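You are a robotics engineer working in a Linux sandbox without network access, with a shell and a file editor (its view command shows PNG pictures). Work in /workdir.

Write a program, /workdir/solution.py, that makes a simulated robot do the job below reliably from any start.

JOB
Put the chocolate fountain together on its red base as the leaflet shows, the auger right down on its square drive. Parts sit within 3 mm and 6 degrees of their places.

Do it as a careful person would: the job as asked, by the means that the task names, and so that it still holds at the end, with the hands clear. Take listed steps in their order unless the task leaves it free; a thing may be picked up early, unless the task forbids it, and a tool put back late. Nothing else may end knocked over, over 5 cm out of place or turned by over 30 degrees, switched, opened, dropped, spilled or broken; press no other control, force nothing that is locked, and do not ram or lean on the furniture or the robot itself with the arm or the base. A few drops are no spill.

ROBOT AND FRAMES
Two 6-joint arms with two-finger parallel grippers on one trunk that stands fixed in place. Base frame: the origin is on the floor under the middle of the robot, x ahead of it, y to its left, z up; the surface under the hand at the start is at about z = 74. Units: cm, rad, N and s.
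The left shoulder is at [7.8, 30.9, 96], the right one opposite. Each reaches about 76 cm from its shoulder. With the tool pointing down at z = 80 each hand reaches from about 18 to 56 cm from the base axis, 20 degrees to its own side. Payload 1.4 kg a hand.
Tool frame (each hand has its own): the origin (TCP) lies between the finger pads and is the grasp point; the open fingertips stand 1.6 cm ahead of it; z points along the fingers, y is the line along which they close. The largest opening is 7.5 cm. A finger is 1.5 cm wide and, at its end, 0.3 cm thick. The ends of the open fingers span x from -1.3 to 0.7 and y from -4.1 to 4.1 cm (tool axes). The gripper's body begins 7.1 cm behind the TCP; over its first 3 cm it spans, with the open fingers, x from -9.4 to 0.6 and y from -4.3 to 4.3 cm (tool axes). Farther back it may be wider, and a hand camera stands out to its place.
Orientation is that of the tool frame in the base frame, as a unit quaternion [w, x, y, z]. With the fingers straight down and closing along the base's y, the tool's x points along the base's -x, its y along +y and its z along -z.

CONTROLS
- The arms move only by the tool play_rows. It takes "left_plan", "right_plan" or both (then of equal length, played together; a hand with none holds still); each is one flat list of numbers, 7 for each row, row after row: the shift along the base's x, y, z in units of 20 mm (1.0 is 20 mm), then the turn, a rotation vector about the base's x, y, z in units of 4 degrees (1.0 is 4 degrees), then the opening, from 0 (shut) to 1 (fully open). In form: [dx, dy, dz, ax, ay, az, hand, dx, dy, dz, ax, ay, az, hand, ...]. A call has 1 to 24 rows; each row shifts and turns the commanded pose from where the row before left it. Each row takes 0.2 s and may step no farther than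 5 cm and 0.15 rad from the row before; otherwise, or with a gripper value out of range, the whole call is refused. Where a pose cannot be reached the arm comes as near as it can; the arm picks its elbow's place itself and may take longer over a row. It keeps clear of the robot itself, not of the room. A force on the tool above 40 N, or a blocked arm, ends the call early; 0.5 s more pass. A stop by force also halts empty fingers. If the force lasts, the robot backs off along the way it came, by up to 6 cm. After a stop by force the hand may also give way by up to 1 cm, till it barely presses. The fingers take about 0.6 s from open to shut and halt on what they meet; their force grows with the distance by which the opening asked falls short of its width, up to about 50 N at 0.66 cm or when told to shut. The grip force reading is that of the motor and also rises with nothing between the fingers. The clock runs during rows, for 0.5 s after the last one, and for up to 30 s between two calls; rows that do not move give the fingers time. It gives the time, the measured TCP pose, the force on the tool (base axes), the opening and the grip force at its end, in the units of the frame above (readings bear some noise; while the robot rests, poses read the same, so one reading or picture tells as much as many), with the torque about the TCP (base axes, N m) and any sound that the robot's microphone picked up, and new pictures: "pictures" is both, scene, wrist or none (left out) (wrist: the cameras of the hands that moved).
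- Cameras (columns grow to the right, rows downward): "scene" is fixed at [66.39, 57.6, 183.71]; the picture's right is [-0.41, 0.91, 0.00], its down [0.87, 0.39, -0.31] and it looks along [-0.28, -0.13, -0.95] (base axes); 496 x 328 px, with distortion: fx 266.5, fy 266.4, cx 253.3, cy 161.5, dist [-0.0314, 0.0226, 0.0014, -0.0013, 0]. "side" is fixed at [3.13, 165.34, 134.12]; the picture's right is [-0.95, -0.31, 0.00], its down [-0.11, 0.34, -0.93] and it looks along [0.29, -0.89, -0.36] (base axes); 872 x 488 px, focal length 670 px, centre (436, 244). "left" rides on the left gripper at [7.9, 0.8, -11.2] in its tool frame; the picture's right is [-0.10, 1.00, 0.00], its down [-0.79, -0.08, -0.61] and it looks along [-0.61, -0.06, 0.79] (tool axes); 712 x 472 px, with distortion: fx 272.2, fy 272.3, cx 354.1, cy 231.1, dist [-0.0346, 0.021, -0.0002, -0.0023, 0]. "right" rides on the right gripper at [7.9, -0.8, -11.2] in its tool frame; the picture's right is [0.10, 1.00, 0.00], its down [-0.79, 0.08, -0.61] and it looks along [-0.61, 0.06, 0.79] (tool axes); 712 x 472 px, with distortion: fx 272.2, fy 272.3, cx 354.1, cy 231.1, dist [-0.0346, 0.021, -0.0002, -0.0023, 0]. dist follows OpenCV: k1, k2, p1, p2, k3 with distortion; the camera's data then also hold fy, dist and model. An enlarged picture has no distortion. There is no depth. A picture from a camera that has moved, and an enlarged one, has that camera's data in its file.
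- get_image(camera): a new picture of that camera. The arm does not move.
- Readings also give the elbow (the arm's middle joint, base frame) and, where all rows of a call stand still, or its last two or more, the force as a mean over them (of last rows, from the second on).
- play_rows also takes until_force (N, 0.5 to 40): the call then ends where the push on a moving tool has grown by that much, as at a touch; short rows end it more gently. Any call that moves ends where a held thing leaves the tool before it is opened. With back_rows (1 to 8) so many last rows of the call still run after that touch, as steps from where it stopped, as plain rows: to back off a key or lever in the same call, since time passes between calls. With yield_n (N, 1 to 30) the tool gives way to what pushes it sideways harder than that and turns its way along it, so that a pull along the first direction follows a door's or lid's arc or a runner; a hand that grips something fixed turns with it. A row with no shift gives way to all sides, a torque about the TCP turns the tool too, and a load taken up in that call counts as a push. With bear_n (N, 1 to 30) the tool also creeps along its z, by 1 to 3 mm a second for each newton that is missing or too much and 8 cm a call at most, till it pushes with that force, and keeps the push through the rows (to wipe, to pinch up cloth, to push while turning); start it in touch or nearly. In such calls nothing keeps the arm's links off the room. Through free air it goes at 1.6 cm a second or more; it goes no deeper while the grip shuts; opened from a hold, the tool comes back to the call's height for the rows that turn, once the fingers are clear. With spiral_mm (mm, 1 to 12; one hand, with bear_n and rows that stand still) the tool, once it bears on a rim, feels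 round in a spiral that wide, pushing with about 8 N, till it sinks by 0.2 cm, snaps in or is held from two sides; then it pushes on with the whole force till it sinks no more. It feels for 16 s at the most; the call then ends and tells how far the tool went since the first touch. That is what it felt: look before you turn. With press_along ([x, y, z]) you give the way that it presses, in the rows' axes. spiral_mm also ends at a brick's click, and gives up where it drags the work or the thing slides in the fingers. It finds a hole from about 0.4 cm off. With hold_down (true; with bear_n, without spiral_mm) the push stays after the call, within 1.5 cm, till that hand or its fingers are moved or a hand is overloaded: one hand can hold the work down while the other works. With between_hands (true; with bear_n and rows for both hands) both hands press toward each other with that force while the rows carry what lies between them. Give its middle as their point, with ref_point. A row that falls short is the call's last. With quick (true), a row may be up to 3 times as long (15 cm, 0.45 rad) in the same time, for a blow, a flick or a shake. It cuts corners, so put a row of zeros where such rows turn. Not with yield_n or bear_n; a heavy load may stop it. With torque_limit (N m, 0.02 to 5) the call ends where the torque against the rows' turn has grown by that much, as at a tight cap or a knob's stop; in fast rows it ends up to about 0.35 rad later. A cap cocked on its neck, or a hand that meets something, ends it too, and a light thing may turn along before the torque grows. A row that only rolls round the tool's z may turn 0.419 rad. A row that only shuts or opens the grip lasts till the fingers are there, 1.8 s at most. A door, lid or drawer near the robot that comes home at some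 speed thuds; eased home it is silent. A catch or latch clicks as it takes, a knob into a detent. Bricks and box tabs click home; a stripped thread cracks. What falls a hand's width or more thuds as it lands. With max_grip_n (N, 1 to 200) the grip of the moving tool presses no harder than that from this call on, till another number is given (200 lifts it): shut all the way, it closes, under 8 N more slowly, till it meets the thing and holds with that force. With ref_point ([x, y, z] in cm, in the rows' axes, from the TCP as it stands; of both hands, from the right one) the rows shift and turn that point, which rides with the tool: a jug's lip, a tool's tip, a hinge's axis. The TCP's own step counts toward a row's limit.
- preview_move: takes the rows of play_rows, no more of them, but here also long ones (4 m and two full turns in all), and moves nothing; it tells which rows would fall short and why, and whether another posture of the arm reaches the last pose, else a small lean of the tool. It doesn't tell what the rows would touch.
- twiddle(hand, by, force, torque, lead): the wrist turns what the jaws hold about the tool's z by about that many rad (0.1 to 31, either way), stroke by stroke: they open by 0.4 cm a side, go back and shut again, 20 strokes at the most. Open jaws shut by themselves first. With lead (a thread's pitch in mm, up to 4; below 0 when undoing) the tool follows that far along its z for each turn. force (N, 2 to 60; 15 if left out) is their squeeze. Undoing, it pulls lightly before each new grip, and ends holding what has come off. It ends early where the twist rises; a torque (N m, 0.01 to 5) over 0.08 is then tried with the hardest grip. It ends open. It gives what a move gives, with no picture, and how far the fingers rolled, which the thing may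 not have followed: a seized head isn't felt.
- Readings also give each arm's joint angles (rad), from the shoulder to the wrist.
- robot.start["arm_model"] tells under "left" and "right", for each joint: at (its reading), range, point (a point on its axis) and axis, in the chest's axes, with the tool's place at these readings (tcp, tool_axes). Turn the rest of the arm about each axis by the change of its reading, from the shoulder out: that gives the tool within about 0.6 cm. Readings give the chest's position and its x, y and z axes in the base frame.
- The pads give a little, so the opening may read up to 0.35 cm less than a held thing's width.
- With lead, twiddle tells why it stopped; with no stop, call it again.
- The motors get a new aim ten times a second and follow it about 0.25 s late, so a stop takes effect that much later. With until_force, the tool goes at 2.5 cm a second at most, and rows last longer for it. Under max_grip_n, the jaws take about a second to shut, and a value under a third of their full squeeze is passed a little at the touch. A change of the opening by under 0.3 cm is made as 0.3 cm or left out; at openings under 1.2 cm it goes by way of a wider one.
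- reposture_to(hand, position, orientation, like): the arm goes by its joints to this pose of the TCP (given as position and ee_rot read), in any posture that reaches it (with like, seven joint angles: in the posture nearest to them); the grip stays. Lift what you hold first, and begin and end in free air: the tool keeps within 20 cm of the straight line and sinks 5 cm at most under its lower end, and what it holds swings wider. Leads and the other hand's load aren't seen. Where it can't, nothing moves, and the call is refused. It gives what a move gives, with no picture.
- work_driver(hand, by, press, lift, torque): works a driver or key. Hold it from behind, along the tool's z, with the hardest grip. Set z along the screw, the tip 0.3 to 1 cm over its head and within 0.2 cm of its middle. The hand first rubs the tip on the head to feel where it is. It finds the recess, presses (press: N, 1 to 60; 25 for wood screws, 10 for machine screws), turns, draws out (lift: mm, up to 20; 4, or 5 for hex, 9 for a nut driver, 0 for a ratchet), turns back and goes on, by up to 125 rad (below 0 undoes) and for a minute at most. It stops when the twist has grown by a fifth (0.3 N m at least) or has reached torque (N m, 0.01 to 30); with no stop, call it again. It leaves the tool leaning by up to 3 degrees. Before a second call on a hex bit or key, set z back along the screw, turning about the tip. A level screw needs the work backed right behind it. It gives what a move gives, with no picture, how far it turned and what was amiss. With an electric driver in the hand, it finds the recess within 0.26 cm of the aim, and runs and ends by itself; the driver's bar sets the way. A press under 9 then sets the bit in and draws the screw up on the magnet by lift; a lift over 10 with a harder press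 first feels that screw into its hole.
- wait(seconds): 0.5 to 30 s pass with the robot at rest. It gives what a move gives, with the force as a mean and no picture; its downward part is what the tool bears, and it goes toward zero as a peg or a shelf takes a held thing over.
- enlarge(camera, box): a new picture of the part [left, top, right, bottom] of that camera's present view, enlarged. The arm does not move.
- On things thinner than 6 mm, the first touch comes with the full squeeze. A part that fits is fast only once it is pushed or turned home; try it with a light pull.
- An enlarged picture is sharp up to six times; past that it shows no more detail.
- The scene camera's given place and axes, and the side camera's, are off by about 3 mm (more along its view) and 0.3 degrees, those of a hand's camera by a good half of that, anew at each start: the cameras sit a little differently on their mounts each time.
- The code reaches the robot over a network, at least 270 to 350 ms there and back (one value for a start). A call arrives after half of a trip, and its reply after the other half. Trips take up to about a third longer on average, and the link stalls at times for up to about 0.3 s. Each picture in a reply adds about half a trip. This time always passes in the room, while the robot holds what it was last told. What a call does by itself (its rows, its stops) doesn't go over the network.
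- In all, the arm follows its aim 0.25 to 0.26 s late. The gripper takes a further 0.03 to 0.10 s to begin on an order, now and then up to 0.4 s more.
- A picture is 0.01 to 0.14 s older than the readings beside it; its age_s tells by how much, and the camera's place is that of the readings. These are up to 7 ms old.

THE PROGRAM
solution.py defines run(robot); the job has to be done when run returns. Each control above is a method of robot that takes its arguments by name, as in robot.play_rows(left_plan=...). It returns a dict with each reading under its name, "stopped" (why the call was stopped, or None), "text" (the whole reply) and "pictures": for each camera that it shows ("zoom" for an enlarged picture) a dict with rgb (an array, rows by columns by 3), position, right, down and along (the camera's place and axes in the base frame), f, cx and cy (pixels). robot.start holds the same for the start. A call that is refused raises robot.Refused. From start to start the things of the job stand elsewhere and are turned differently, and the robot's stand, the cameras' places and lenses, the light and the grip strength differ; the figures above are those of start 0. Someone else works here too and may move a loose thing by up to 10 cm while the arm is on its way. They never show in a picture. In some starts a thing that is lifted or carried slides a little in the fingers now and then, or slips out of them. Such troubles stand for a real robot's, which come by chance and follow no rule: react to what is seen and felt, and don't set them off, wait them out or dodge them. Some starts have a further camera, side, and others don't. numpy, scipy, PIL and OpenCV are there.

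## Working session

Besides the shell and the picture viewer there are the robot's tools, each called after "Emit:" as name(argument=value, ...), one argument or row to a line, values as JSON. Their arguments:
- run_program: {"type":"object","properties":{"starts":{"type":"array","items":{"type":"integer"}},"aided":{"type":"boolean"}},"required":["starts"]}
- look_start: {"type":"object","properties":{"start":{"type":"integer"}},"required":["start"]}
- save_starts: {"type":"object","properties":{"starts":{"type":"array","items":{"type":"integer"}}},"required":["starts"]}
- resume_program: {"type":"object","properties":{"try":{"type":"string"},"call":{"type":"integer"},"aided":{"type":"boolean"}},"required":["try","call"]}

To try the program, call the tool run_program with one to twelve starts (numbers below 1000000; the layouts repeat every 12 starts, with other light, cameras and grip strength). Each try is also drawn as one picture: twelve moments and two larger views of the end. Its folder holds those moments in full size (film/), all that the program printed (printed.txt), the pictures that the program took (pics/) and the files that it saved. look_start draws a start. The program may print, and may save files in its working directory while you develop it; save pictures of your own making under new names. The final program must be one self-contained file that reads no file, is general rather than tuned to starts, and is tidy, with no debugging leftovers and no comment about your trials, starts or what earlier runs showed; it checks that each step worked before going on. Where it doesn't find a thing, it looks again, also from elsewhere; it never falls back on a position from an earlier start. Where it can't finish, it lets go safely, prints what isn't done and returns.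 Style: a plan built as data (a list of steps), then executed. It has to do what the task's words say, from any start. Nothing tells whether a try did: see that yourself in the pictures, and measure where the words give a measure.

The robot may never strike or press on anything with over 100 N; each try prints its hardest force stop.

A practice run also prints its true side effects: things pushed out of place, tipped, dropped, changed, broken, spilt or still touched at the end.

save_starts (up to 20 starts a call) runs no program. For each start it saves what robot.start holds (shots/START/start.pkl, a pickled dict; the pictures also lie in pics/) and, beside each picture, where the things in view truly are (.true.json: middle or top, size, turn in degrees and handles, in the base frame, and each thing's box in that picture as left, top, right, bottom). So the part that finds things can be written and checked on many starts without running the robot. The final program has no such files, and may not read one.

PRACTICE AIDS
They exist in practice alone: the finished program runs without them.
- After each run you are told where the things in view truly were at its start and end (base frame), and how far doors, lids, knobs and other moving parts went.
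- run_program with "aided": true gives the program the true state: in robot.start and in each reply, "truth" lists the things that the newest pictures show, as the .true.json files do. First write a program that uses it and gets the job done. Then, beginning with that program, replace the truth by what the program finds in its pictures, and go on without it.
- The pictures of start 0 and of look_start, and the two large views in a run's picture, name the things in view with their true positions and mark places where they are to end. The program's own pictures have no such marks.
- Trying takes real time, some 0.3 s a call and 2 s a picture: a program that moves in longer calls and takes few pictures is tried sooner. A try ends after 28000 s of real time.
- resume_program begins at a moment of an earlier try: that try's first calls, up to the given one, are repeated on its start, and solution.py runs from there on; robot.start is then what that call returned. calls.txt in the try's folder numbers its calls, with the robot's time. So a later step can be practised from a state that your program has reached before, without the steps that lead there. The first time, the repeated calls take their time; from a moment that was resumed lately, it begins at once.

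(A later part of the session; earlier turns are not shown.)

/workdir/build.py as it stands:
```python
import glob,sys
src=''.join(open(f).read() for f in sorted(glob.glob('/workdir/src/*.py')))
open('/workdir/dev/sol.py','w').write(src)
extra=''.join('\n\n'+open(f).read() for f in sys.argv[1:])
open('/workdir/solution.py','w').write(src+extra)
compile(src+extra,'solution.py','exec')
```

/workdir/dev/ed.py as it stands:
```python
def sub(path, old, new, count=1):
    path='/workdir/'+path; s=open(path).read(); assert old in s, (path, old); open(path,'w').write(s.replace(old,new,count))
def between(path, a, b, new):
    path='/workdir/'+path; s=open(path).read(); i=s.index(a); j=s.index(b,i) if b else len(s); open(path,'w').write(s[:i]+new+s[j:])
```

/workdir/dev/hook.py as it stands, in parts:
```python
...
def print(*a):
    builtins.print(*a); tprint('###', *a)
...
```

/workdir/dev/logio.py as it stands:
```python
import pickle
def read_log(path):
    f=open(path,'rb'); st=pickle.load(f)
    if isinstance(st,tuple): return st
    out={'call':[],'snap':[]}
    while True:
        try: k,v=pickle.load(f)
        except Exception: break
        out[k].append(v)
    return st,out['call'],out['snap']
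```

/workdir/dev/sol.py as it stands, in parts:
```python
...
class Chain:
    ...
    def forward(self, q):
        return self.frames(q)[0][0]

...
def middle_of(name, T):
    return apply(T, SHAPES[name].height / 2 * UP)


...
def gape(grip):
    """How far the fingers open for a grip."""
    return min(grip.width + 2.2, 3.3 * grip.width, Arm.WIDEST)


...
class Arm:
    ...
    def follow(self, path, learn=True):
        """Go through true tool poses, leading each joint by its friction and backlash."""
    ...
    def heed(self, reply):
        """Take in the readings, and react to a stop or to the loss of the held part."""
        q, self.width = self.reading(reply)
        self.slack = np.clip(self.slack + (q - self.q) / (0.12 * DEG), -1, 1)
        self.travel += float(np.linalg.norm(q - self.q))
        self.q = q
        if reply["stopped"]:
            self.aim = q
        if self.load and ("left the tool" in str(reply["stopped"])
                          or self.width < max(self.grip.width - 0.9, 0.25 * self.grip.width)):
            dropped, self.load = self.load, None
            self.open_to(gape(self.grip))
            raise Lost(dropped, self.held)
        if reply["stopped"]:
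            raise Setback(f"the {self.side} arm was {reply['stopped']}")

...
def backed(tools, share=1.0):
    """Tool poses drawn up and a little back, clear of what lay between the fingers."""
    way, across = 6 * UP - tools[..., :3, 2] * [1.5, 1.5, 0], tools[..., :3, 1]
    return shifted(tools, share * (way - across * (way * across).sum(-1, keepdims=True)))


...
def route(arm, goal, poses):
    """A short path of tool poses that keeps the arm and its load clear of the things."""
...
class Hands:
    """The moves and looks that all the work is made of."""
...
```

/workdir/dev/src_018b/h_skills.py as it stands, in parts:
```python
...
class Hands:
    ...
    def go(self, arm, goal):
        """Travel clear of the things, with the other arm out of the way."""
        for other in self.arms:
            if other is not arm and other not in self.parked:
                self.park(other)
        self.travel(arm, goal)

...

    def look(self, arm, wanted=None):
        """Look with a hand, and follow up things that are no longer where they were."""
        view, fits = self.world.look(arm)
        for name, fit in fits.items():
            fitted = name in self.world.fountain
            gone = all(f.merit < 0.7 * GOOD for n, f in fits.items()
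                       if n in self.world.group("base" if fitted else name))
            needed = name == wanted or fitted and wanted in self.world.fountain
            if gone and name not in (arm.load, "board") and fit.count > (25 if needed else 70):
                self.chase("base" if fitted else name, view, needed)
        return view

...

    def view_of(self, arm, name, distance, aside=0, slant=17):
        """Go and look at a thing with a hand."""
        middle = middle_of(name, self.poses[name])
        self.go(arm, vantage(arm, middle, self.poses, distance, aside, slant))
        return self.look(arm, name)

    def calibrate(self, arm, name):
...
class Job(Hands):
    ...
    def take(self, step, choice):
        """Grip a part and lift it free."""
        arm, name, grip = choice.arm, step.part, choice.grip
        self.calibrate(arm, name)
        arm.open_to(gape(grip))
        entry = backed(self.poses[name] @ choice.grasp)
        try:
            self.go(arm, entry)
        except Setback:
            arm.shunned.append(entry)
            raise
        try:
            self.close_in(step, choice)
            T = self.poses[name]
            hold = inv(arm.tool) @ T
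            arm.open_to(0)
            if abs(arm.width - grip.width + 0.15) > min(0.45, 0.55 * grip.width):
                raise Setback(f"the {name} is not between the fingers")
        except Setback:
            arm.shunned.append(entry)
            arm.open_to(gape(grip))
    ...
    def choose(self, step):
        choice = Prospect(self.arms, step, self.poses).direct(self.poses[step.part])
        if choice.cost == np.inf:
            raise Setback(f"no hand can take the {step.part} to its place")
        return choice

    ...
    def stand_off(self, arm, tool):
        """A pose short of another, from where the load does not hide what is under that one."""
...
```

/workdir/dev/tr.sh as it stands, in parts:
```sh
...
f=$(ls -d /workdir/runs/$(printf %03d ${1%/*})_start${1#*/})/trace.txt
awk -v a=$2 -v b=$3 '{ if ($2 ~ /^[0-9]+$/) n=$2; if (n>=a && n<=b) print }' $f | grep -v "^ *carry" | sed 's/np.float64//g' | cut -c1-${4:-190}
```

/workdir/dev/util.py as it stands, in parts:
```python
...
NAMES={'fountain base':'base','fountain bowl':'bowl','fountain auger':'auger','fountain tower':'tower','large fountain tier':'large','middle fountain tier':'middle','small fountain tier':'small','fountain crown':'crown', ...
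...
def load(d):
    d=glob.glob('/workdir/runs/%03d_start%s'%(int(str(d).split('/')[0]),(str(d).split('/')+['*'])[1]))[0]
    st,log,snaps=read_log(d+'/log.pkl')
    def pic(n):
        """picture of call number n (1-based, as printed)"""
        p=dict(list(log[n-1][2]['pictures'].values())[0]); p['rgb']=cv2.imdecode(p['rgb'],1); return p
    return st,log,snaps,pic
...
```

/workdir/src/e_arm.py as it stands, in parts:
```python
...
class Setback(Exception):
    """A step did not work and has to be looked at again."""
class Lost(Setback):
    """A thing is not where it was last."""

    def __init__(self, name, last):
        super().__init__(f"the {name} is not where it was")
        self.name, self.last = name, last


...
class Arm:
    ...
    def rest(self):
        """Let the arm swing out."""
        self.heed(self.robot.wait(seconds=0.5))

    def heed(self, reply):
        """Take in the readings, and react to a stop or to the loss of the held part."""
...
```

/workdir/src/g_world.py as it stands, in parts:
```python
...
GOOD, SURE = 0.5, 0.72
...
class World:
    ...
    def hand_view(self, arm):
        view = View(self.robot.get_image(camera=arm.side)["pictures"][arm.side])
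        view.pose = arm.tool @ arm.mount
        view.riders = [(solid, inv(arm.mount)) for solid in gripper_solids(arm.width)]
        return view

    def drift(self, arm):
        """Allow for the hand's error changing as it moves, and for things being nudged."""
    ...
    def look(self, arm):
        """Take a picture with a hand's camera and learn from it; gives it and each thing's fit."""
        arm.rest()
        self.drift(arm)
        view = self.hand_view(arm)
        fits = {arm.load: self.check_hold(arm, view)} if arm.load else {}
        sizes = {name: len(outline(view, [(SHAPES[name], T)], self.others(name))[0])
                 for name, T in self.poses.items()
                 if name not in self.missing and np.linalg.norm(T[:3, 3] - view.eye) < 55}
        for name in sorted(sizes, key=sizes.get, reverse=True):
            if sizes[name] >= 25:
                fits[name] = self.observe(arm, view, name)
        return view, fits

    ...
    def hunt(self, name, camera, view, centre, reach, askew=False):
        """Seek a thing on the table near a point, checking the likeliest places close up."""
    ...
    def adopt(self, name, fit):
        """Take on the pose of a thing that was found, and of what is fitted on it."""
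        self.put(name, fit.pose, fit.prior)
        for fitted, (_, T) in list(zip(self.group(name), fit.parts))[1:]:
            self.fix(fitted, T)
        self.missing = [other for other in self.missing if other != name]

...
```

```bash
cd /workdir/dev; cat > an49.py <<'E'
from util import *
for d in sorted(sum((glob.glob(f'/workdir/runs/{r}_start*') for r in sys.argv[1:]),[])):
    try: st,log,snaps=read_log(d+'/log.pkl')
    except Exception as e: continue
    last={}; touched=set(); ev=[]
    held={}
    for s in snaps:
        for a in s[2]['arms']:
            if a.get('load'): held.setdefault(a['load'],s[0])
    for i,r in enumerate([st]+[l[2] for l in log]):
        for t in r.get('truth') or []:
            n=NAMES.get(t['name'],t['name']); c=np.array(t['centre'])
            if n in last and np.linalg.norm(c-last[n][1])>0.25 and i<held.get(n,1e9)-1: ev.append((n,last[n][0],i,(c-last[n][1]).round(1).tolist(),'held at',held.get(n)))
            last[n]=(i,c)
    if ev: print(os.path.basename(d),ev[:6])
E
python3 an49.py 01? 2>&1 | cut -c1-400
```

```text
016_start10 [('leaflet', 23, 23, [99.6, 93.3, 0.0], 'held at', None), ('leaflet', 23, 24, [-99.6, -93.3, 0.0], 'held at', None), ('leaflet', 24, 24, [99.6, 93.3, 0.0], 'held at', None), ('leaflet', 24, 25, [-99.6, -93.3, 0.0], 'held at', None), ('leaflet', 25, 25, [99.6, 93.3, 0.0], 'held at', None), ('leaflet', 25, 26, [-99.6, -93.3, 0.0], 'held at', None)]
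016_start11 [('base', 19, 20, [2.9, 4.1, 0.0], 'held at', None), ('leaflet', 17, 20, [93.6, 86.7, 0.0], 'held at', None), ('crown', 38, 39, [2.8, 0.6, 0.0], 'held at', None), ('leaflet', 44, 47, [-93.6, -86.7, 0.0], 'held at', None), ('leaflet', 53, 54, [93.6, 86.7, 0.0], 'held at', None), ('leaflet', 54, 54, [-93.6, -86.7, 0.0], 'held at', None)]
016_start2 [('leaflet', 23, 24, [99.4, 95.0, 0.0], 'held at', None), ('leaflet', 24, 24, [-99.4, -95.0, 0.0], 'held at', None), ('leaflet', 24, 25, [99.4, 95.0, 0.0], 'held at', None), ('leaflet', 25, 25, [-99.4, -95.0, 0.0], 'held at', None), ('leaflet', 25, 26, [99.4, 95.0, 0.0], 'held at', None), ('leaflet', 26, 26, [-99.4, -95.0, 0.0], 'held at', None)]
016_start3 [('leaflet', 16, 17, [98.6, 95.2, 0.0], 'held at', None), ('leaflet', 17, 17, [-98.6, -95.2, 0.0], 'held at', None), ('leaflet', 17, 18, [98.6, 95.2, 0.0], 'held at', None), ('leaflet', 18, 18, [-98.6, -95.2, 0.0], 'held at', None), ('leaflet', 18, 19, [98.6, 95.2, 0.0], 'held at', None), ('leaflet', 19, 19, [-98.6, -95.2, 0.0], 'held at', None)]
016_start5 [('leaflet', 20, 21, [97.8, 95.9, 0.0], 'held at', None), ('leaflet', 21, 21, [-97.8, -95.9, 0.0], 'held at', None), ('leaflet', 21, 22, [97.8, 95.9, 0.0], 'held at', None), ('leaflet', 22, 22, [-97.8, -95.9, 0.0], 'held at', None), ('leaflet', 22, 23, [97.8, 95.9, 0.0], 'held at', None), ('leaflet', 23, 23, [-97.8, -95.9, 0.0], 'held at', None)]
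016_start6 [('leaflet', 52, 52, [93.8, 83.7, 0.0], 'held at', None), ('leaflet', 52, 53, [-93.8, -83.7, 0.0], 'held at', None), ('leaflet', 53, 53, [93.8, 83.7, 0.0], 'held at', None), ('leaflet', 53, 54, [-93.8, -83.7, 0.0], 'held at', None), ('leaflet', 54, 54, [93.8, 83.7, 0.0], 'held at', None), ('leaflet', 54, 55, [-93.8, -83.7, 0.0], 'held at', None)]
016_start7 [('leaflet', 20, 21, [95.6, 88.4, 0.0], 'held at', None), ('leaflet', 21, 21, [-95.6, -88.4, 0.0], 'held at', None), ('leaflet', 21, 22, [95.6, 88.4, 0.0], 'held at', None), ('leaflet', 22, 22, [-95.6, -88.4, 0.0], 'held at', None), ('leaflet', 22, 23, [95.6, 88.4, 0.0], 'held at', None), ('leaflet', 23, 23, [-95.6, -88.4, 0.0], 'held at', None)]
016_start8 [('base', 28, 29, [3.1, -5.2, 0.0], 'held at', None), ('leaflet', 28, 29, [99.1, 96.0, 0.0], 'held at', None), ('leaflet', 29, 29, [-99.1, -96.0, 0.0], 'held at', None), ('leaflet', 29, 30, [99.1, 96.0, 0.0], 'held at', None), ('leaflet', 30, 30, [-99.1, -96.0, 0.0], 'held at', None), ('leaflet', 30, 31, [99.1, 96.0, 0.0], 'held at', None)]
017_start2 [('leaflet', 22, 23, [99.4, 95.0, 0.0], 'held at', None), ('leaflet', 23, 23, [-99.4, -95.0, 0.0], 'held at', None), ('leaflet', 23, 24, [99.4, 95.0, 0.0], 'held at', None), ('leaflet', 24, 24, [-99.4, -95.0, 0.0], 'held at', None), ('leaflet', 24, 25, [99.4, 95.0, 0.0], 'held at', None), ('leaflet', 25, 25, [-99.4, -95.0, 0.0], 'held at', None)]
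017_start8 [('leaflet', 31, 32, [99.1, 96.0, 0.0], 'held at', None), ('leaflet', 32, 32, [-99.1, -96.0, 0.0], 'held at', None), ('leaflet', 32, 33, [99.1, 96.0, 0.0], 'held at', None), ('leaflet', 33, 33, [-99.1, -96.0, 0.0], 'held at', None), ('leaflet', 33, 34, [99.1, 96.0, 0.0], 'held at', None), ('leaflet', 34, 34, [-99.1, -96.0, 0.0], 'held at', None)]
018_start128 [('leaflet', 25, 35, [99.1, 96.0, 0.0], 'held at', None), ('leaflet', 52, 55, [-99.1, -96.0, 0.0], 'held at', None), ('leaflet', 61, 62, [99.1, 96.0, 0.0], 'held at', None), ('leaflet', 62, 62, [-99.1, -96.0, 0.0], 'held at', None), ('leaflet', 62, 63, [99.1, 96.0, 0.0], 'held at', None), ('leaflet', 63, 63, [-99.1, -96.0, 0.0], 'held at', None)]
018_start24 [('leaflet', 2, 20, [8.0, 126.1, 0.0], 'held at', None)]
018_start26 [('leaflet', 22, 23, [99.4, 95.0, 0.0], 'held at', None), ('leaflet', 23, 23, [-99.4, -95.0, 0.0], 'held at', None), ('leaflet', 23, 24, [99.4, 95.0, 0.0], 'held at', None), ('leaflet', 24, 24, [-99.4, -95.0, 0.0], 'held at', None), ('leaflet', 24, 25, [99.4, 95.0, 0.0], 'held at', None), ('leaflet', 25, 25, [-99.4, -95.0, 0.0], 'held at', None)]
018_start27 [('leaflet', 20, 28, [98.6, 95.2, 0.0], 'held at', None), ('leaflet', 78, 167, [-98.6, -95.2, 0.0], 'held at', None), ('leaflet', 167, 252, [98.6, 95.2, 0.0], 'held at', None), ('leaflet', 266, 316, [-98.6, -95.2, 0.0], 'held at', None)]
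018_start29 [('leaflet', 21, 28, [97.8, 95.9, 0.0], 'held at', None), ('leaflet', 33, 36, [-97.8, -95.9, 0.0], 'held at', None), ('leaflet', 39, 41, [97.8, 95.9, 0.0], 'held at', None), ('leaflet', 53, 63, [-97.8, -95.9, 0.0], 'held at', None), ('leaflet', 69, 70, [97.8, 95.9, 0.0], 'held at', None), ('leaflet', 70, 70, [-97.8, -95.9, 0.0], 'held at', None)]
018_start30 [('leaflet', 17, 18, [93.8, 83.7, 0.0], 'held at', None), ('leaflet', 18, 18, [-93.8, -83.7, 0.0], 'held at', None), ('leaflet', 18, 19, [93.8, 83.7, 0.0], 'held at', None), ('leaflet', 19, 19, [-93.8, -83.7, 0.0], 'held at', None), ('leaflet', 19, 20, [93.8, 83.7, 0.0], 'held at', None), ('leaflet', 20, 20, [-93.8, -83.7, 0.0], 'held at', None)]
018_start31 [('leaflet', 25, 26, [95.6, 88.4, 0.0], 'held at', None), ('leaflet', 26, 26, [-95.6, -88.4, 0.0], 'held at', None), ('leaflet', 26, 27, [95.6, 88.4, 0.0], 'held at', None), ('leaflet', 27, 27, [-95.6, -88.4, 0.0], 'held at', None), ('leaflet', 27, 28, [95.6, 88.4, 0.0], 'held at', None), ('leaflet', 28, 28, [-95.6, -88.4, 0.0], 'held at', None)]
018_start34 [('leaflet', 20, 21, [99.6, 93.3, 0.0], 'held at', None), ('leaflet', 21, 21, [-99.6, -93.3, 0.0], 'held at', None), ('leaflet', 21, 22, [99.6, 93.3, 0.0], 'held at', None), ('leaflet', 22, 22, [-99.6, -93.3, 0.0], 'held at', None), ('leaflet', 22, 23, [99.6, 93.3, 0.0], 'held at', None), ('leaflet', 23, 23, [-99.6, -93.3, 0.0], 'held at', None)]
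018_start35 [('leaflet', 19, 22, [93.6, 86.7, 0.0], 'held at', None), ('leaflet', 36, 46, [-93.6, -86.7, 0.0], 'held at', None), ('leaflet', 52, 53, [93.6, 86.7, 0.0], 'held at', None), ('leaflet', 53, 53, [-93.6, -86.7, 0.0], 'held at', None), ('leaflet', 53, 54, [93.6, 86.7, 0.0], 'held at', None), ('leaflet', 54, 54, [-93.6, -86.7, 0.0], 'held at', None)]
```

```bash
cd /workdir/dev; sed -i "s/            if n in last and/            if n in SHAPES and n in last and/" an49.py; python3 an49.py 00? 01? 2>&1 | cut -c1-330
```

```text
016_start11 [('base', 19, 20, [2.9, 4.1, 0.0], 'held at', None), ('crown', 38, 39, [2.8, 0.6, 0.0], 'held at', None)]
016_start3 [('bowl', 76, 77, [-1.1, 0.1, 0.0], 'held at', 92)]
016_start6 [('crown', 75, 76, [1.7, -0.8, 0.0], 'held at', None)]
016_start7 [('crown', 63, 64, [0.3, -0.2, 0.0], 'held at', None), ('crown', 64, 65, [-0.6, 0.3, 0.0], 'held at', None), ('crown', 76, 77, [1.3, -0.5, 0.0], 'held at', None)]
016_start8 [('base', 28, 29, [3.1, -5.2, 0.0], 'held at', None), ('small', 340, 341, [-0.5, -0.2, 0.0], 'held at', 357)]
018_start128 [('crown', 118, 119, [0.4, -0.1, 0.0], 'held at', 128), ('board', 172, 173, [-0.2, 0.2, 0.0], 'held at', None)]
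```

```bash
cd /workdir; ls runs/016_start11 | head -5; for r in "16/11 15 30" "16/8 24 36"; do set -- $r; f=runs/016_start${1#*/}/printed.txt; awk -v a=$2 -v b=$3 '{ if ($2 ~ /^[0-9]+$/) n=$2; if (n>=a && n<=b) print }' $f | grep -v "^ *carry" | sed 's/np.float64//g' | cut -c1-200; done; cd dev; python3 - <<'E'
from util import *
for run,a,b in (('16/11',14,22),('16/8',24,31)):
    st,log,snaps,pic=load(run)
    print([ (t['centre']) for t in st['truth'] if t['name']=='fountain base'])
    for n in range(a,b):
        name,k,r=log[n-1]; print(n,name,r.get('time_s'),r.get('left_position'),r.get('right_position'),[t['centre'] for t in r.get('truth') or [] if t['name']=='fountain base'])
E
```

```text
calls.txt
film
film.png
log.pkl
look0021.jpg
  hunt 15 auger True 2.7s [([24.0, -8.0], (0.58)), ([24.0, -9.0], (0.66))] err[-0.21, 0.34, 0.03] tilt 0.2/0 yaw 2
  hunt 16 tower True 1.9s [([34.0, 11.0], (0.79))] err[-0.28, 0.21, -0.29] tilt 0.3/0
  hunt 17 crown True 1.5s [([71.0, 1.0], (0.88))] err[-0.24, 0.39, 0.05] tilt 0.1/0
slide 17 t=16 crown right t60 c4.3 touch(0.2, 0, 1.3) [68.66, 1.09, 74.0]
take 17 t=16 crown right t60 c4.3 touch(0.2, 0, 1.3)
  look 21 r w7.5 [53.9, -0.9, 91.0] corr [-0.48, 0.45, -0.25] 2.19deg bowl:0.61/459 small:0.83/208 base:0.19/172 crown:0.73/132
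chase 21 t=39 base  False
  hunt 21 base True 0.3s [([56.0, 13.0], (0.85))] err[-0.33, 0.37, 0.04] tilt 0.2/0
bowl: the base has been moved
slide 21 t=39 crown right t60 c3.3 touch(-0.09999999999999998, 0, 1.822) [68.82, 0.21, 74.0]
take 21 t=39 crown right t60 c3.3 touch(-0.09999999999999998, 0, 1.822)
  look 23 r w7.5 [54.0, -1.3, 90.9] corr [-0.07, 0.05, -0.02] 0.09deg bowl:0.78/340 small:0.87/210 base:0.86/176 crown:0.76/132
  look 25 r w7.5 [57.7, -9.6, 91.4] corr [-0.03, -0.23, 0.24] 0.47deg bowl:0.77/244 small:0.88/187 base:0.83/135 crown:0.80/131
  look 28 r w7.5 [68.8, 0.0, 83.5] corr [0.15, 0.03, -0.15] 0.25deg crown:0.83/262 bowl:0.73/243 base:0.71/64
  look 30 r w7.5 [69.2, 0.3, 79.7] corr [0.01, -0.0, -0.02] 0.06deg small:0.68/311 crown:0.67/279 bowl:0.73/213 base:0.87/36
  look 25 l w7.5 [40.8, 16.0, 100.2] corr [-0.44, -0.08, 0.39] 3.77deg bowl:0.77/256 board:0.96/173 auger:0.74/135 base:0.93/132 tower:0.60/88 small:0.73/96
  look 27 l w7.5 [34.9, 10.4, 98.6] corr [-0.33, -0.19, 0.23] 0.37deg bowl:0.68/365 large:0.78/173 base:0.84/133 board:0.98/111 tower:0.50/79 auger:0.71/69
take 27 t=53 bowl left t38 c1.6 touch(0.7, 0, 1.6)
  look 30 l w5.51 [63.6, 30.2, 82.5] corr [-0.55, 0.56, 0.07] 0.42deg bowl:0.75/518 small:0.76/95 crown:0.68/58
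  look 32 l w5.51 [64.9, 30.0, 78.6] corr [-0.06, 0.15, -0.02] 0.06deg bowl:0.72/561 small:0.78/70
[[53.6, 8.4, 79.1]]
14 enlarge None None None [[53.6, 8.4, 79.1]]
15 enlarge None None None [[53.6, 8.4, 79.1]]
16 enlarge None None None [[53.6, 8.4, 79.1]]
17 enlarge None None None [[53.6, 8.4, 79.1]]
18 play_rows 30.4 [3.25, 59.96, 111.26] [30.05, -60.5, 103.82] [[53.6, 8.4, 79.1]]
19 play_rows 34.5 [3.24, 59.96, 111.27] [53.03, -37.67, 97.25] [[53.6, 8.4, 79.1]]
20 play_rows 38.6 [3.23, 59.96, 111.28] [54.4, -1.3, 91.16] [[56.5, 12.5, 79.1]]
21 get_image None None None [[56.6, 12.6, 79.1]]
[[46.9, 8.8, 79.1]]
24 play_rows 48.7 [41.22, 16.01, 99.73] [3.32, -59.85, 110.99] [[46.9, 8.8, 79.1]]
25 get_image None None None [[46.9, 8.8, 79.1]]
26 play_rows 52.6 [35.66, 10.86, 98.01] [3.32, -59.85, 110.99] [[46.9, 8.8, 79.1]]
27 get_image None None None [[46.9, 8.8, 79.1]]
28 play_rows 54.9 [35.65, 10.86, 98.02] [3.31, -59.84, 110.98] [[46.9, 8.8, 79.1]]
29 play_rows 59.6 [64.22, 29.95, 81.48] [3.31, -59.84, 110.98] [[50.0, 3.6, 79.1]]
30 get_image None None None [[50.0, 3.6, 79.1]]
```

```bash
cd /workdir; cp dev/src_018b/g_world.py src/g_world.py; PYTHONPATH=dev python3 - <<'E'
from ed import *
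sub('src/g_world.py','''        self.drift(arm)
        view = self.hand_view(arm)
''','''        arm.rest()
        self.drift(arm)
        view = self.hand_view(arm)
''')
sub('src/e_arm.py','''        """Let the arm swing out."""
        self.heed(self.robot.wait(seconds=0.5))
''','''        """Wait till the arm has stopped swinging."""
        for _ in range(4):
            before = self.chain.forward(self.q)
            self.heed(self.robot.wait(seconds=0.5))
            if np.linalg.norm((self.chain.forward(self.q) - before)[:3, 3]) < 0.2:
                break
''')
between('src/h_skills.py','    def look(self, arm, wanted=None):','    def view_of(','''    def look(self, arm, wanted=None, least=0.7 * GOOD):
        """Look with a hand, and follow up things that are no longer where they were."""
        view, fits = self.world.look(arm)
        for name in [name for name in self.poses if name not in self.world.fountain[1:]]:
            group = self.world.group(name)
            seen, needed = [fits[each] for each in group if each in fits], wanted in group
            plain = sum(fit.count for fit in seen) > (25 if needed else 70) and name != "board"
            if plain and max(fit.merit for fit in seen) < (least if needed else 0.7 * GOOD):
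                self.chase(name, view, needed)
        return view

    def chase(self, name, view, needed):
        """Seek a thing in a view, round the place where it should have been."""
        before = self.poses[name]
        fit = self.world.hunt(name, None, view, before[:3, 3], 11)
        if fit and (needed or fit.merit > GOOD + 0.1):
            self.world.adopt(name, fit)
            moved = np.linalg.norm(middle_of(name, fit.pose) - middle_of(name, before)) > 1
            if needed or moved and not any(arm.load for arm in self.arms):
                raise Setback(f"the {name} has been moved")
        elif needed:
            raise Lost(name, before)

''')
sub('src/h_skills.py','''            self.look(arm, name)
            start, goal''','''            self.look(arm, name, 0.9 * GOOD)
            start, goal''')
sub('src/h_skills.py','''        entry = backed(self.poses[name] @ choice.grasp)
        try:
            self.go(arm, entry)
        except Setback:
            arm.shunned.append(entry)
            raise
        try:
''','''        self.go(arm, self.stand_off(arm, backed(self.poses[name] @ choice.grasp)))
        self.look(arm, name)
        entry = backed(self.poses[name] @ choice.grasp)
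        try:
            self.go(arm, entry)
        except Setback:
            arm.shunned.append(entry)
            raise
        try:
''')
sub('src/h_skills.py','''            raise Setback(f"no hand can take the {step.part} to its place")
''','''            raise Lost(step.part, self.poses[step.part], "cannot be taken as it seems to lie")
''')
sub('src/e_arm.py','''    """A thing is not where it was last."""

    def __init__(self, name, last):
        super().__init__(f"the {name} is not where it was")
''','''    """A thing has to be sought afresh."""

    def __init__(self, name, last, why="is not where it was"):
        super().__init__(f"the {name} {why}")
''')
E
cat dev/plantest.py; sed -n 1,200p src/b_shapes.py | tail -75
```

```text
from util import *
import sys
def layout(i):
    s=start_of(i); P=true_things(s['truth'])
    if 'tower' not in P: P['tower']=pose([33.1,-24.3,76.2],rot([0,0,-93*DEG])@rot([0,94*DEG,0])@rot([0,0,0]))@pose([0,0,-7.7])
    return s,P
def desc(c,T):
    if c.arm is None: return 'NONE'
    G=T@c.grasp; b=np.arctan2(*(G[:2,3]-c.arm.chain.hub[:2])[::-1])
    return f"{c.arm.side[0]} t{np.arccos(-c.grasp[2,2])/DEG:.0f} w{c.grip.width} h{wrap(np.arctan2(-G[0,1],G[1,1])-b)/DEG:.0f} c{c.cost:.1f}"
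def simulate(s,P,first=0,last=7,ground=None):
    arms=[Arm(Stub(s),x) for x in('left','right')]; ground=ground or ground_of(P); out=[]; ok=True
    for k,step in list(enumerate(PLAN))[first:last]:
        for st in PLAN[k:last]:
            pr=Prospect(arms,st,P); c=pr.direct(P[st.part])
            if c.cost>pr.least+4:
                c2,spot=pr.detour(ground)
                if c2.cost<min(c.cost,HOPELESS):
                    out.append(f"[stage {st.part} (was {c.cost:.1f}) {desc(c2,P[st.part])} -> {spot[:2,3].round()} lean {lean(spot)/DEG:.0f}]"); P[st.part]=spot
        c=Prospect(arms,step,P).direct(P[step.part]); ok&=c.cost<np.inf
        out.append(f"{step.part}: {desc(c,P[step.part])}")
        P[step.part]=seat_of(step,P)
    return ok,out
if __name__=='__main__':
  for i in map(int,sys.argv[1:]):
    t0=time.time(); s,P=layout(i); ok,out=simulate(s,P)
    print(i,f'{time.time()-t0:.0f}s',' | '.join(out),flush=True)
    def hides(self, eye, points):
        q = points[:, None] + unit(eye - points)[:, None] * np.arange(0.08, 4, 0.12)[:, None]
        rise = (q[..., 2] - self.bottom) / self.pitch
        off = wrap(rise - np.arctan2(q[..., 1], q[..., 0]) / (2 * np.pi), 1)
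        return ((np.hypot(q[..., 0], q[..., 1]) < self.radius - 0.02)
                & (abs(off) * self.pitch < 0.42 * self.thickness)
                & (rise - off > 0) & (rise - off < self.turns)).any(1)


class Balls:
    """Some balls that stand for an arm."""

    def __init__(self, centres, radii):
        self.centres, self.radii = centres, radii

    def hides(self, eye, points):
        way, out = unit(points - eye), self.centres - eye
        along = way @ out.T
        return (((out ** 2).sum(1) - along ** 2 < self.radii ** 2) & (along > 0)
                & (along < np.linalg.norm(points - eye, axis=1)[:, None])).any(1)


class Group:
    """Several shapes as one."""

    def __init__(self, *pieces):
        self.pieces = pieces
        self.radius = max(piece.radius for piece in pieces)
        self.height = max(piece.height for piece in pieces)

    def edges(self, eye, step):
        return [np.vstack(both) for both in zip(*(p.edges(eye, step) for p in self.pieces))]

    def hides(self, eye, points):
        return np.any([piece.hides(eye, points) for piece in self.pieces], 0)


def tier(rim, collar, bulge):
    return Shape([(rim - 0.3, 0, 0), (rim, 0, 1), (rim - 0.2, 0.5, 1),
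                  ((rim + collar) / 2, bulge, 0), (collar, 2.0, 1), (collar, 3.2, 1),
                  (collar - 0.3, 3.2, 1), (collar - 0.3, 1.7, 0)])


SHAPES = {
    "base": Shape([(0, 0, 0), (7.3, 0, 0), (7.3, 0.4, 0), (7.65, 0.5, 0), (7.65, 1.0, 0),
                   (6.65, 6.1, 0), (6.45, 6.65, 0), (6.0, 6.95, 0), (5.6, 7.0, 1),
                   (0.75, 7.0, 1), (0.75, 8.55, 0), (0.6, 8.7, 0), (0, 8.7, 0)]),
    "bowl": Shape([(0.8, 0, 0), (5.25, 0, 1), (8.97, 2.85, 1), (8.97, 4.1, 1), (8.62, 4.1, 1),
                   (8.62, 2.72, 1), (5.2, 0.4, 1), (1.65, 0.4, 1), (1.65, 1.65, 1),
                   (1.5, 1.8, 1), (0.8, 1.8, 1)]),
    "tower": Shape([(1.85, 0, 0), (2.4, 0, 1), (2.4, 5.6, 1), (2.15, 5.7, 0), (2.15, 8.75, 1),
                    (1.9, 8.85, 0), (1.9, 11.8, 1), (1.65, 11.9, 0), (1.65, 15.3, 0),
                    (1.58, 15.4, 1), (1.44, 15.4, 1), (1.44, 1.8, 0), (1.75, 1.6, 0)]),
    "large": tier(6.7, 2.55, 1.6),
    "middle": tier(5.5, 2.3, 1.37),
    "small": tier(4.3, 2.05, 1.2),
    "crown": Shape([(1.75, 0, 0), (2.05, 0, 1), (2.05, 1.1, 1), (2.7, 2.7, 1), (2.45, 2.7, 1),
                    (1.25, 1.5, 1), (1.25, 1.1, 0), (1.75, 1.1, 0)]),
    "auger": Group(Post([(0.8, 0.8, 0), (0.8, 0.8, 1.45)]),
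                   Shape([(0, 1.45, 0), (1.0, 1.45, 1), (1.0, 1.75, 1), (0.52, 1.75, 0),
                          (0.52, 16.3, 0), (0.44, 16.4, 1), (0, 16.4, 0)]),
                   Flight(1.2, 2.4, 2.1, 5, 0.2)),
    "drive": Post([(0.4, 0.4, 0.05), (0.4, 0.4, 1.0), (0.16, 0.16, 1.48)]),
    "board": Post([(9.93, 3.43, 0.95), (9.93, 3.43, 1.0)]),
}

# The room that each thing takes up; the base's includes its knob, wherever that points.
BULK = {
    **SHAPES,
    "base": Shape([(0, 0, 0), (7.7, 0, 0), (9.2, 2, 0), (9.2, 4.6, 0), (6.2, 7, 0), (0.75, 7, 0),
                   (0.75, 8.7, 0), (0, 8.7, 0)]),
    "auger": Shape([(0, 0, 0), (1.2, 0, 0), (1.2, 13, 0), (0.52, 13, 0), (0.52, 16.4, 0),
                    (0, 16.4, 0)]),
    "board": Post([(10, 3.5, 0), (10, 3.5, 1.0), (7, 1.8, 2.6)]),
}
```

```bash
cd /workdir; python3 build.py dev/hook.py; cd dev; cat > an50.py <<'E'
from util import *
for d in sorted(sum((glob.glob(f'/workdir/runs/{r}_start*') for r in sys.argv[1:]),[])):
    try: st,log,snaps=read_log(d+'/log.pkl')
    except Exception as e: continue
    shut={}
    for i,(name,k,r) in enumerate(log):
        for side in('left','right'):
            if side+'_plan' in k:
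                if k[side+'_plan'][-1]==0 and side not in shut: shut[side]=(i+1,r['time_s'],r[side+'_position'])
                elif k[side+'_plan'][-1]>0: shut.pop(side,None)
                if r.get('stopped') and 'left the tool' in r['stopped']:
                    print(os.path.basename(d),i+1,r['time_s'],r[side+'_position'],'shut',shut.get(side),r['stopped'][:30],[(t['name'],t['centre'],t['tilt']) for t in r.get('truth') or [] if np.linalg.norm(np.subtract(t['centre'],r[side+'_position'])[:2])<9])
E
python3 an50.py 00? 01? | cut -c1-300
```

```text
015_start0 51 93.9 [34.75, 65.2, 90.29] shut (48, 87.1, [35.23, 73.13, 76.63]) stopped in row 9 (left hand):  [('fountain bowl', [33.8, 69.0, 76.1], 0)]
016_start0 117 197.7 [25.5, 50.48, 96.59] shut (114, 192.0, [22.94, 52.51, 84.58]) stopped in row 5 (left hand):  []
016_start3 77 131.6 [66.54, 25.33, 79.19] shut (76, 129.0, [66.47, 25.36, 76.46]) stopped in row 7 (left hand):  [('fountain bowl', [65.5, 25.5, 76.1], 0)]
016_start8 286 488.3 [30.91, -15.06, 85.08] shut (283, 482.7, [25.01, -21.13, 77.39]) stopped in row 5 (left hand):  [('middle fountain tier', [27.2, -19.0, 75.6], 0)]
016_start8 341 608.4 [67.37, 1.83, 80.35] shut (340, 605.6, [67.74, 2.1, 78.97]) stopped in row 7 (right hand): [('small fountain tier', [68.3, 2.6, 75.6], 0)]
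016_start9 193 331.1 [50.06, 15.21, 86.97] shut (190, 325.1, [53.08, 9.69, 77.91]) stopped in row 6 (left hand):  [('middle fountain tier', [51.0, 13.7, 75.6], 0)]
018_start128 72 165.1 [59.49, 29.3, 81.14] shut (69, 159.0, [65.72, 29.12, 75.37]) stopped in row 5 (left hand):  [('fountain bowl', [62.2, 29.4, 76.1], 0)]
018_start128 130 270.8 [69.54, 25.45, 77.52] shut (127, 265.0, [78.14, 19.79, 75.48]) stopped in row 6 (left hand):  [('fountain crown', [76.5, 22.0, 75.3], 0)]
018_start25 37 67.0 [29.95, 70.46, 82.15] shut (34, 61.4, [30.0, 74.39, 77.62]) stopped in row 4 (left hand):  [('fountain bowl', [28.5, 67.5, 76.1], 0)]
```

```bash
cd /workdir; cat > dev/drops.py <<'E'

# ---- injected drops
_rng = np.random.default_rng()
_DROP = {n for n, p in dict(auger=.8, tower=.7, crown=.5, large=.12, middle=.12, small=.12).items() if _rng.random() < p}
_travel = Hands.travel
def travel(self, arm, goal):
    if arm.load in _DROP:
        name = arm.load; _DROP.discard(name); path = route(arm, goal, self.poses); self.parked.pop(arm, None)
        k = int(min(_rng.integers(1, 6), len(path) - 2))
        arm.follow(path[:max(k, 1)]); arm.load = None; arm.opening = gape(arm.grip); arm.follow(path[k:k + 2])
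        print('INJECTED drop', name, self.world.robot.n, np.round(arm.held[:3, 3], 1).tolist())
        raise Lost(name, arm.held)
    return _travel(self, arm, goal)
Hands.travel = travel
E
python3 build.py dev/hook.py dev/drops.py
```

```text
(no output)
```

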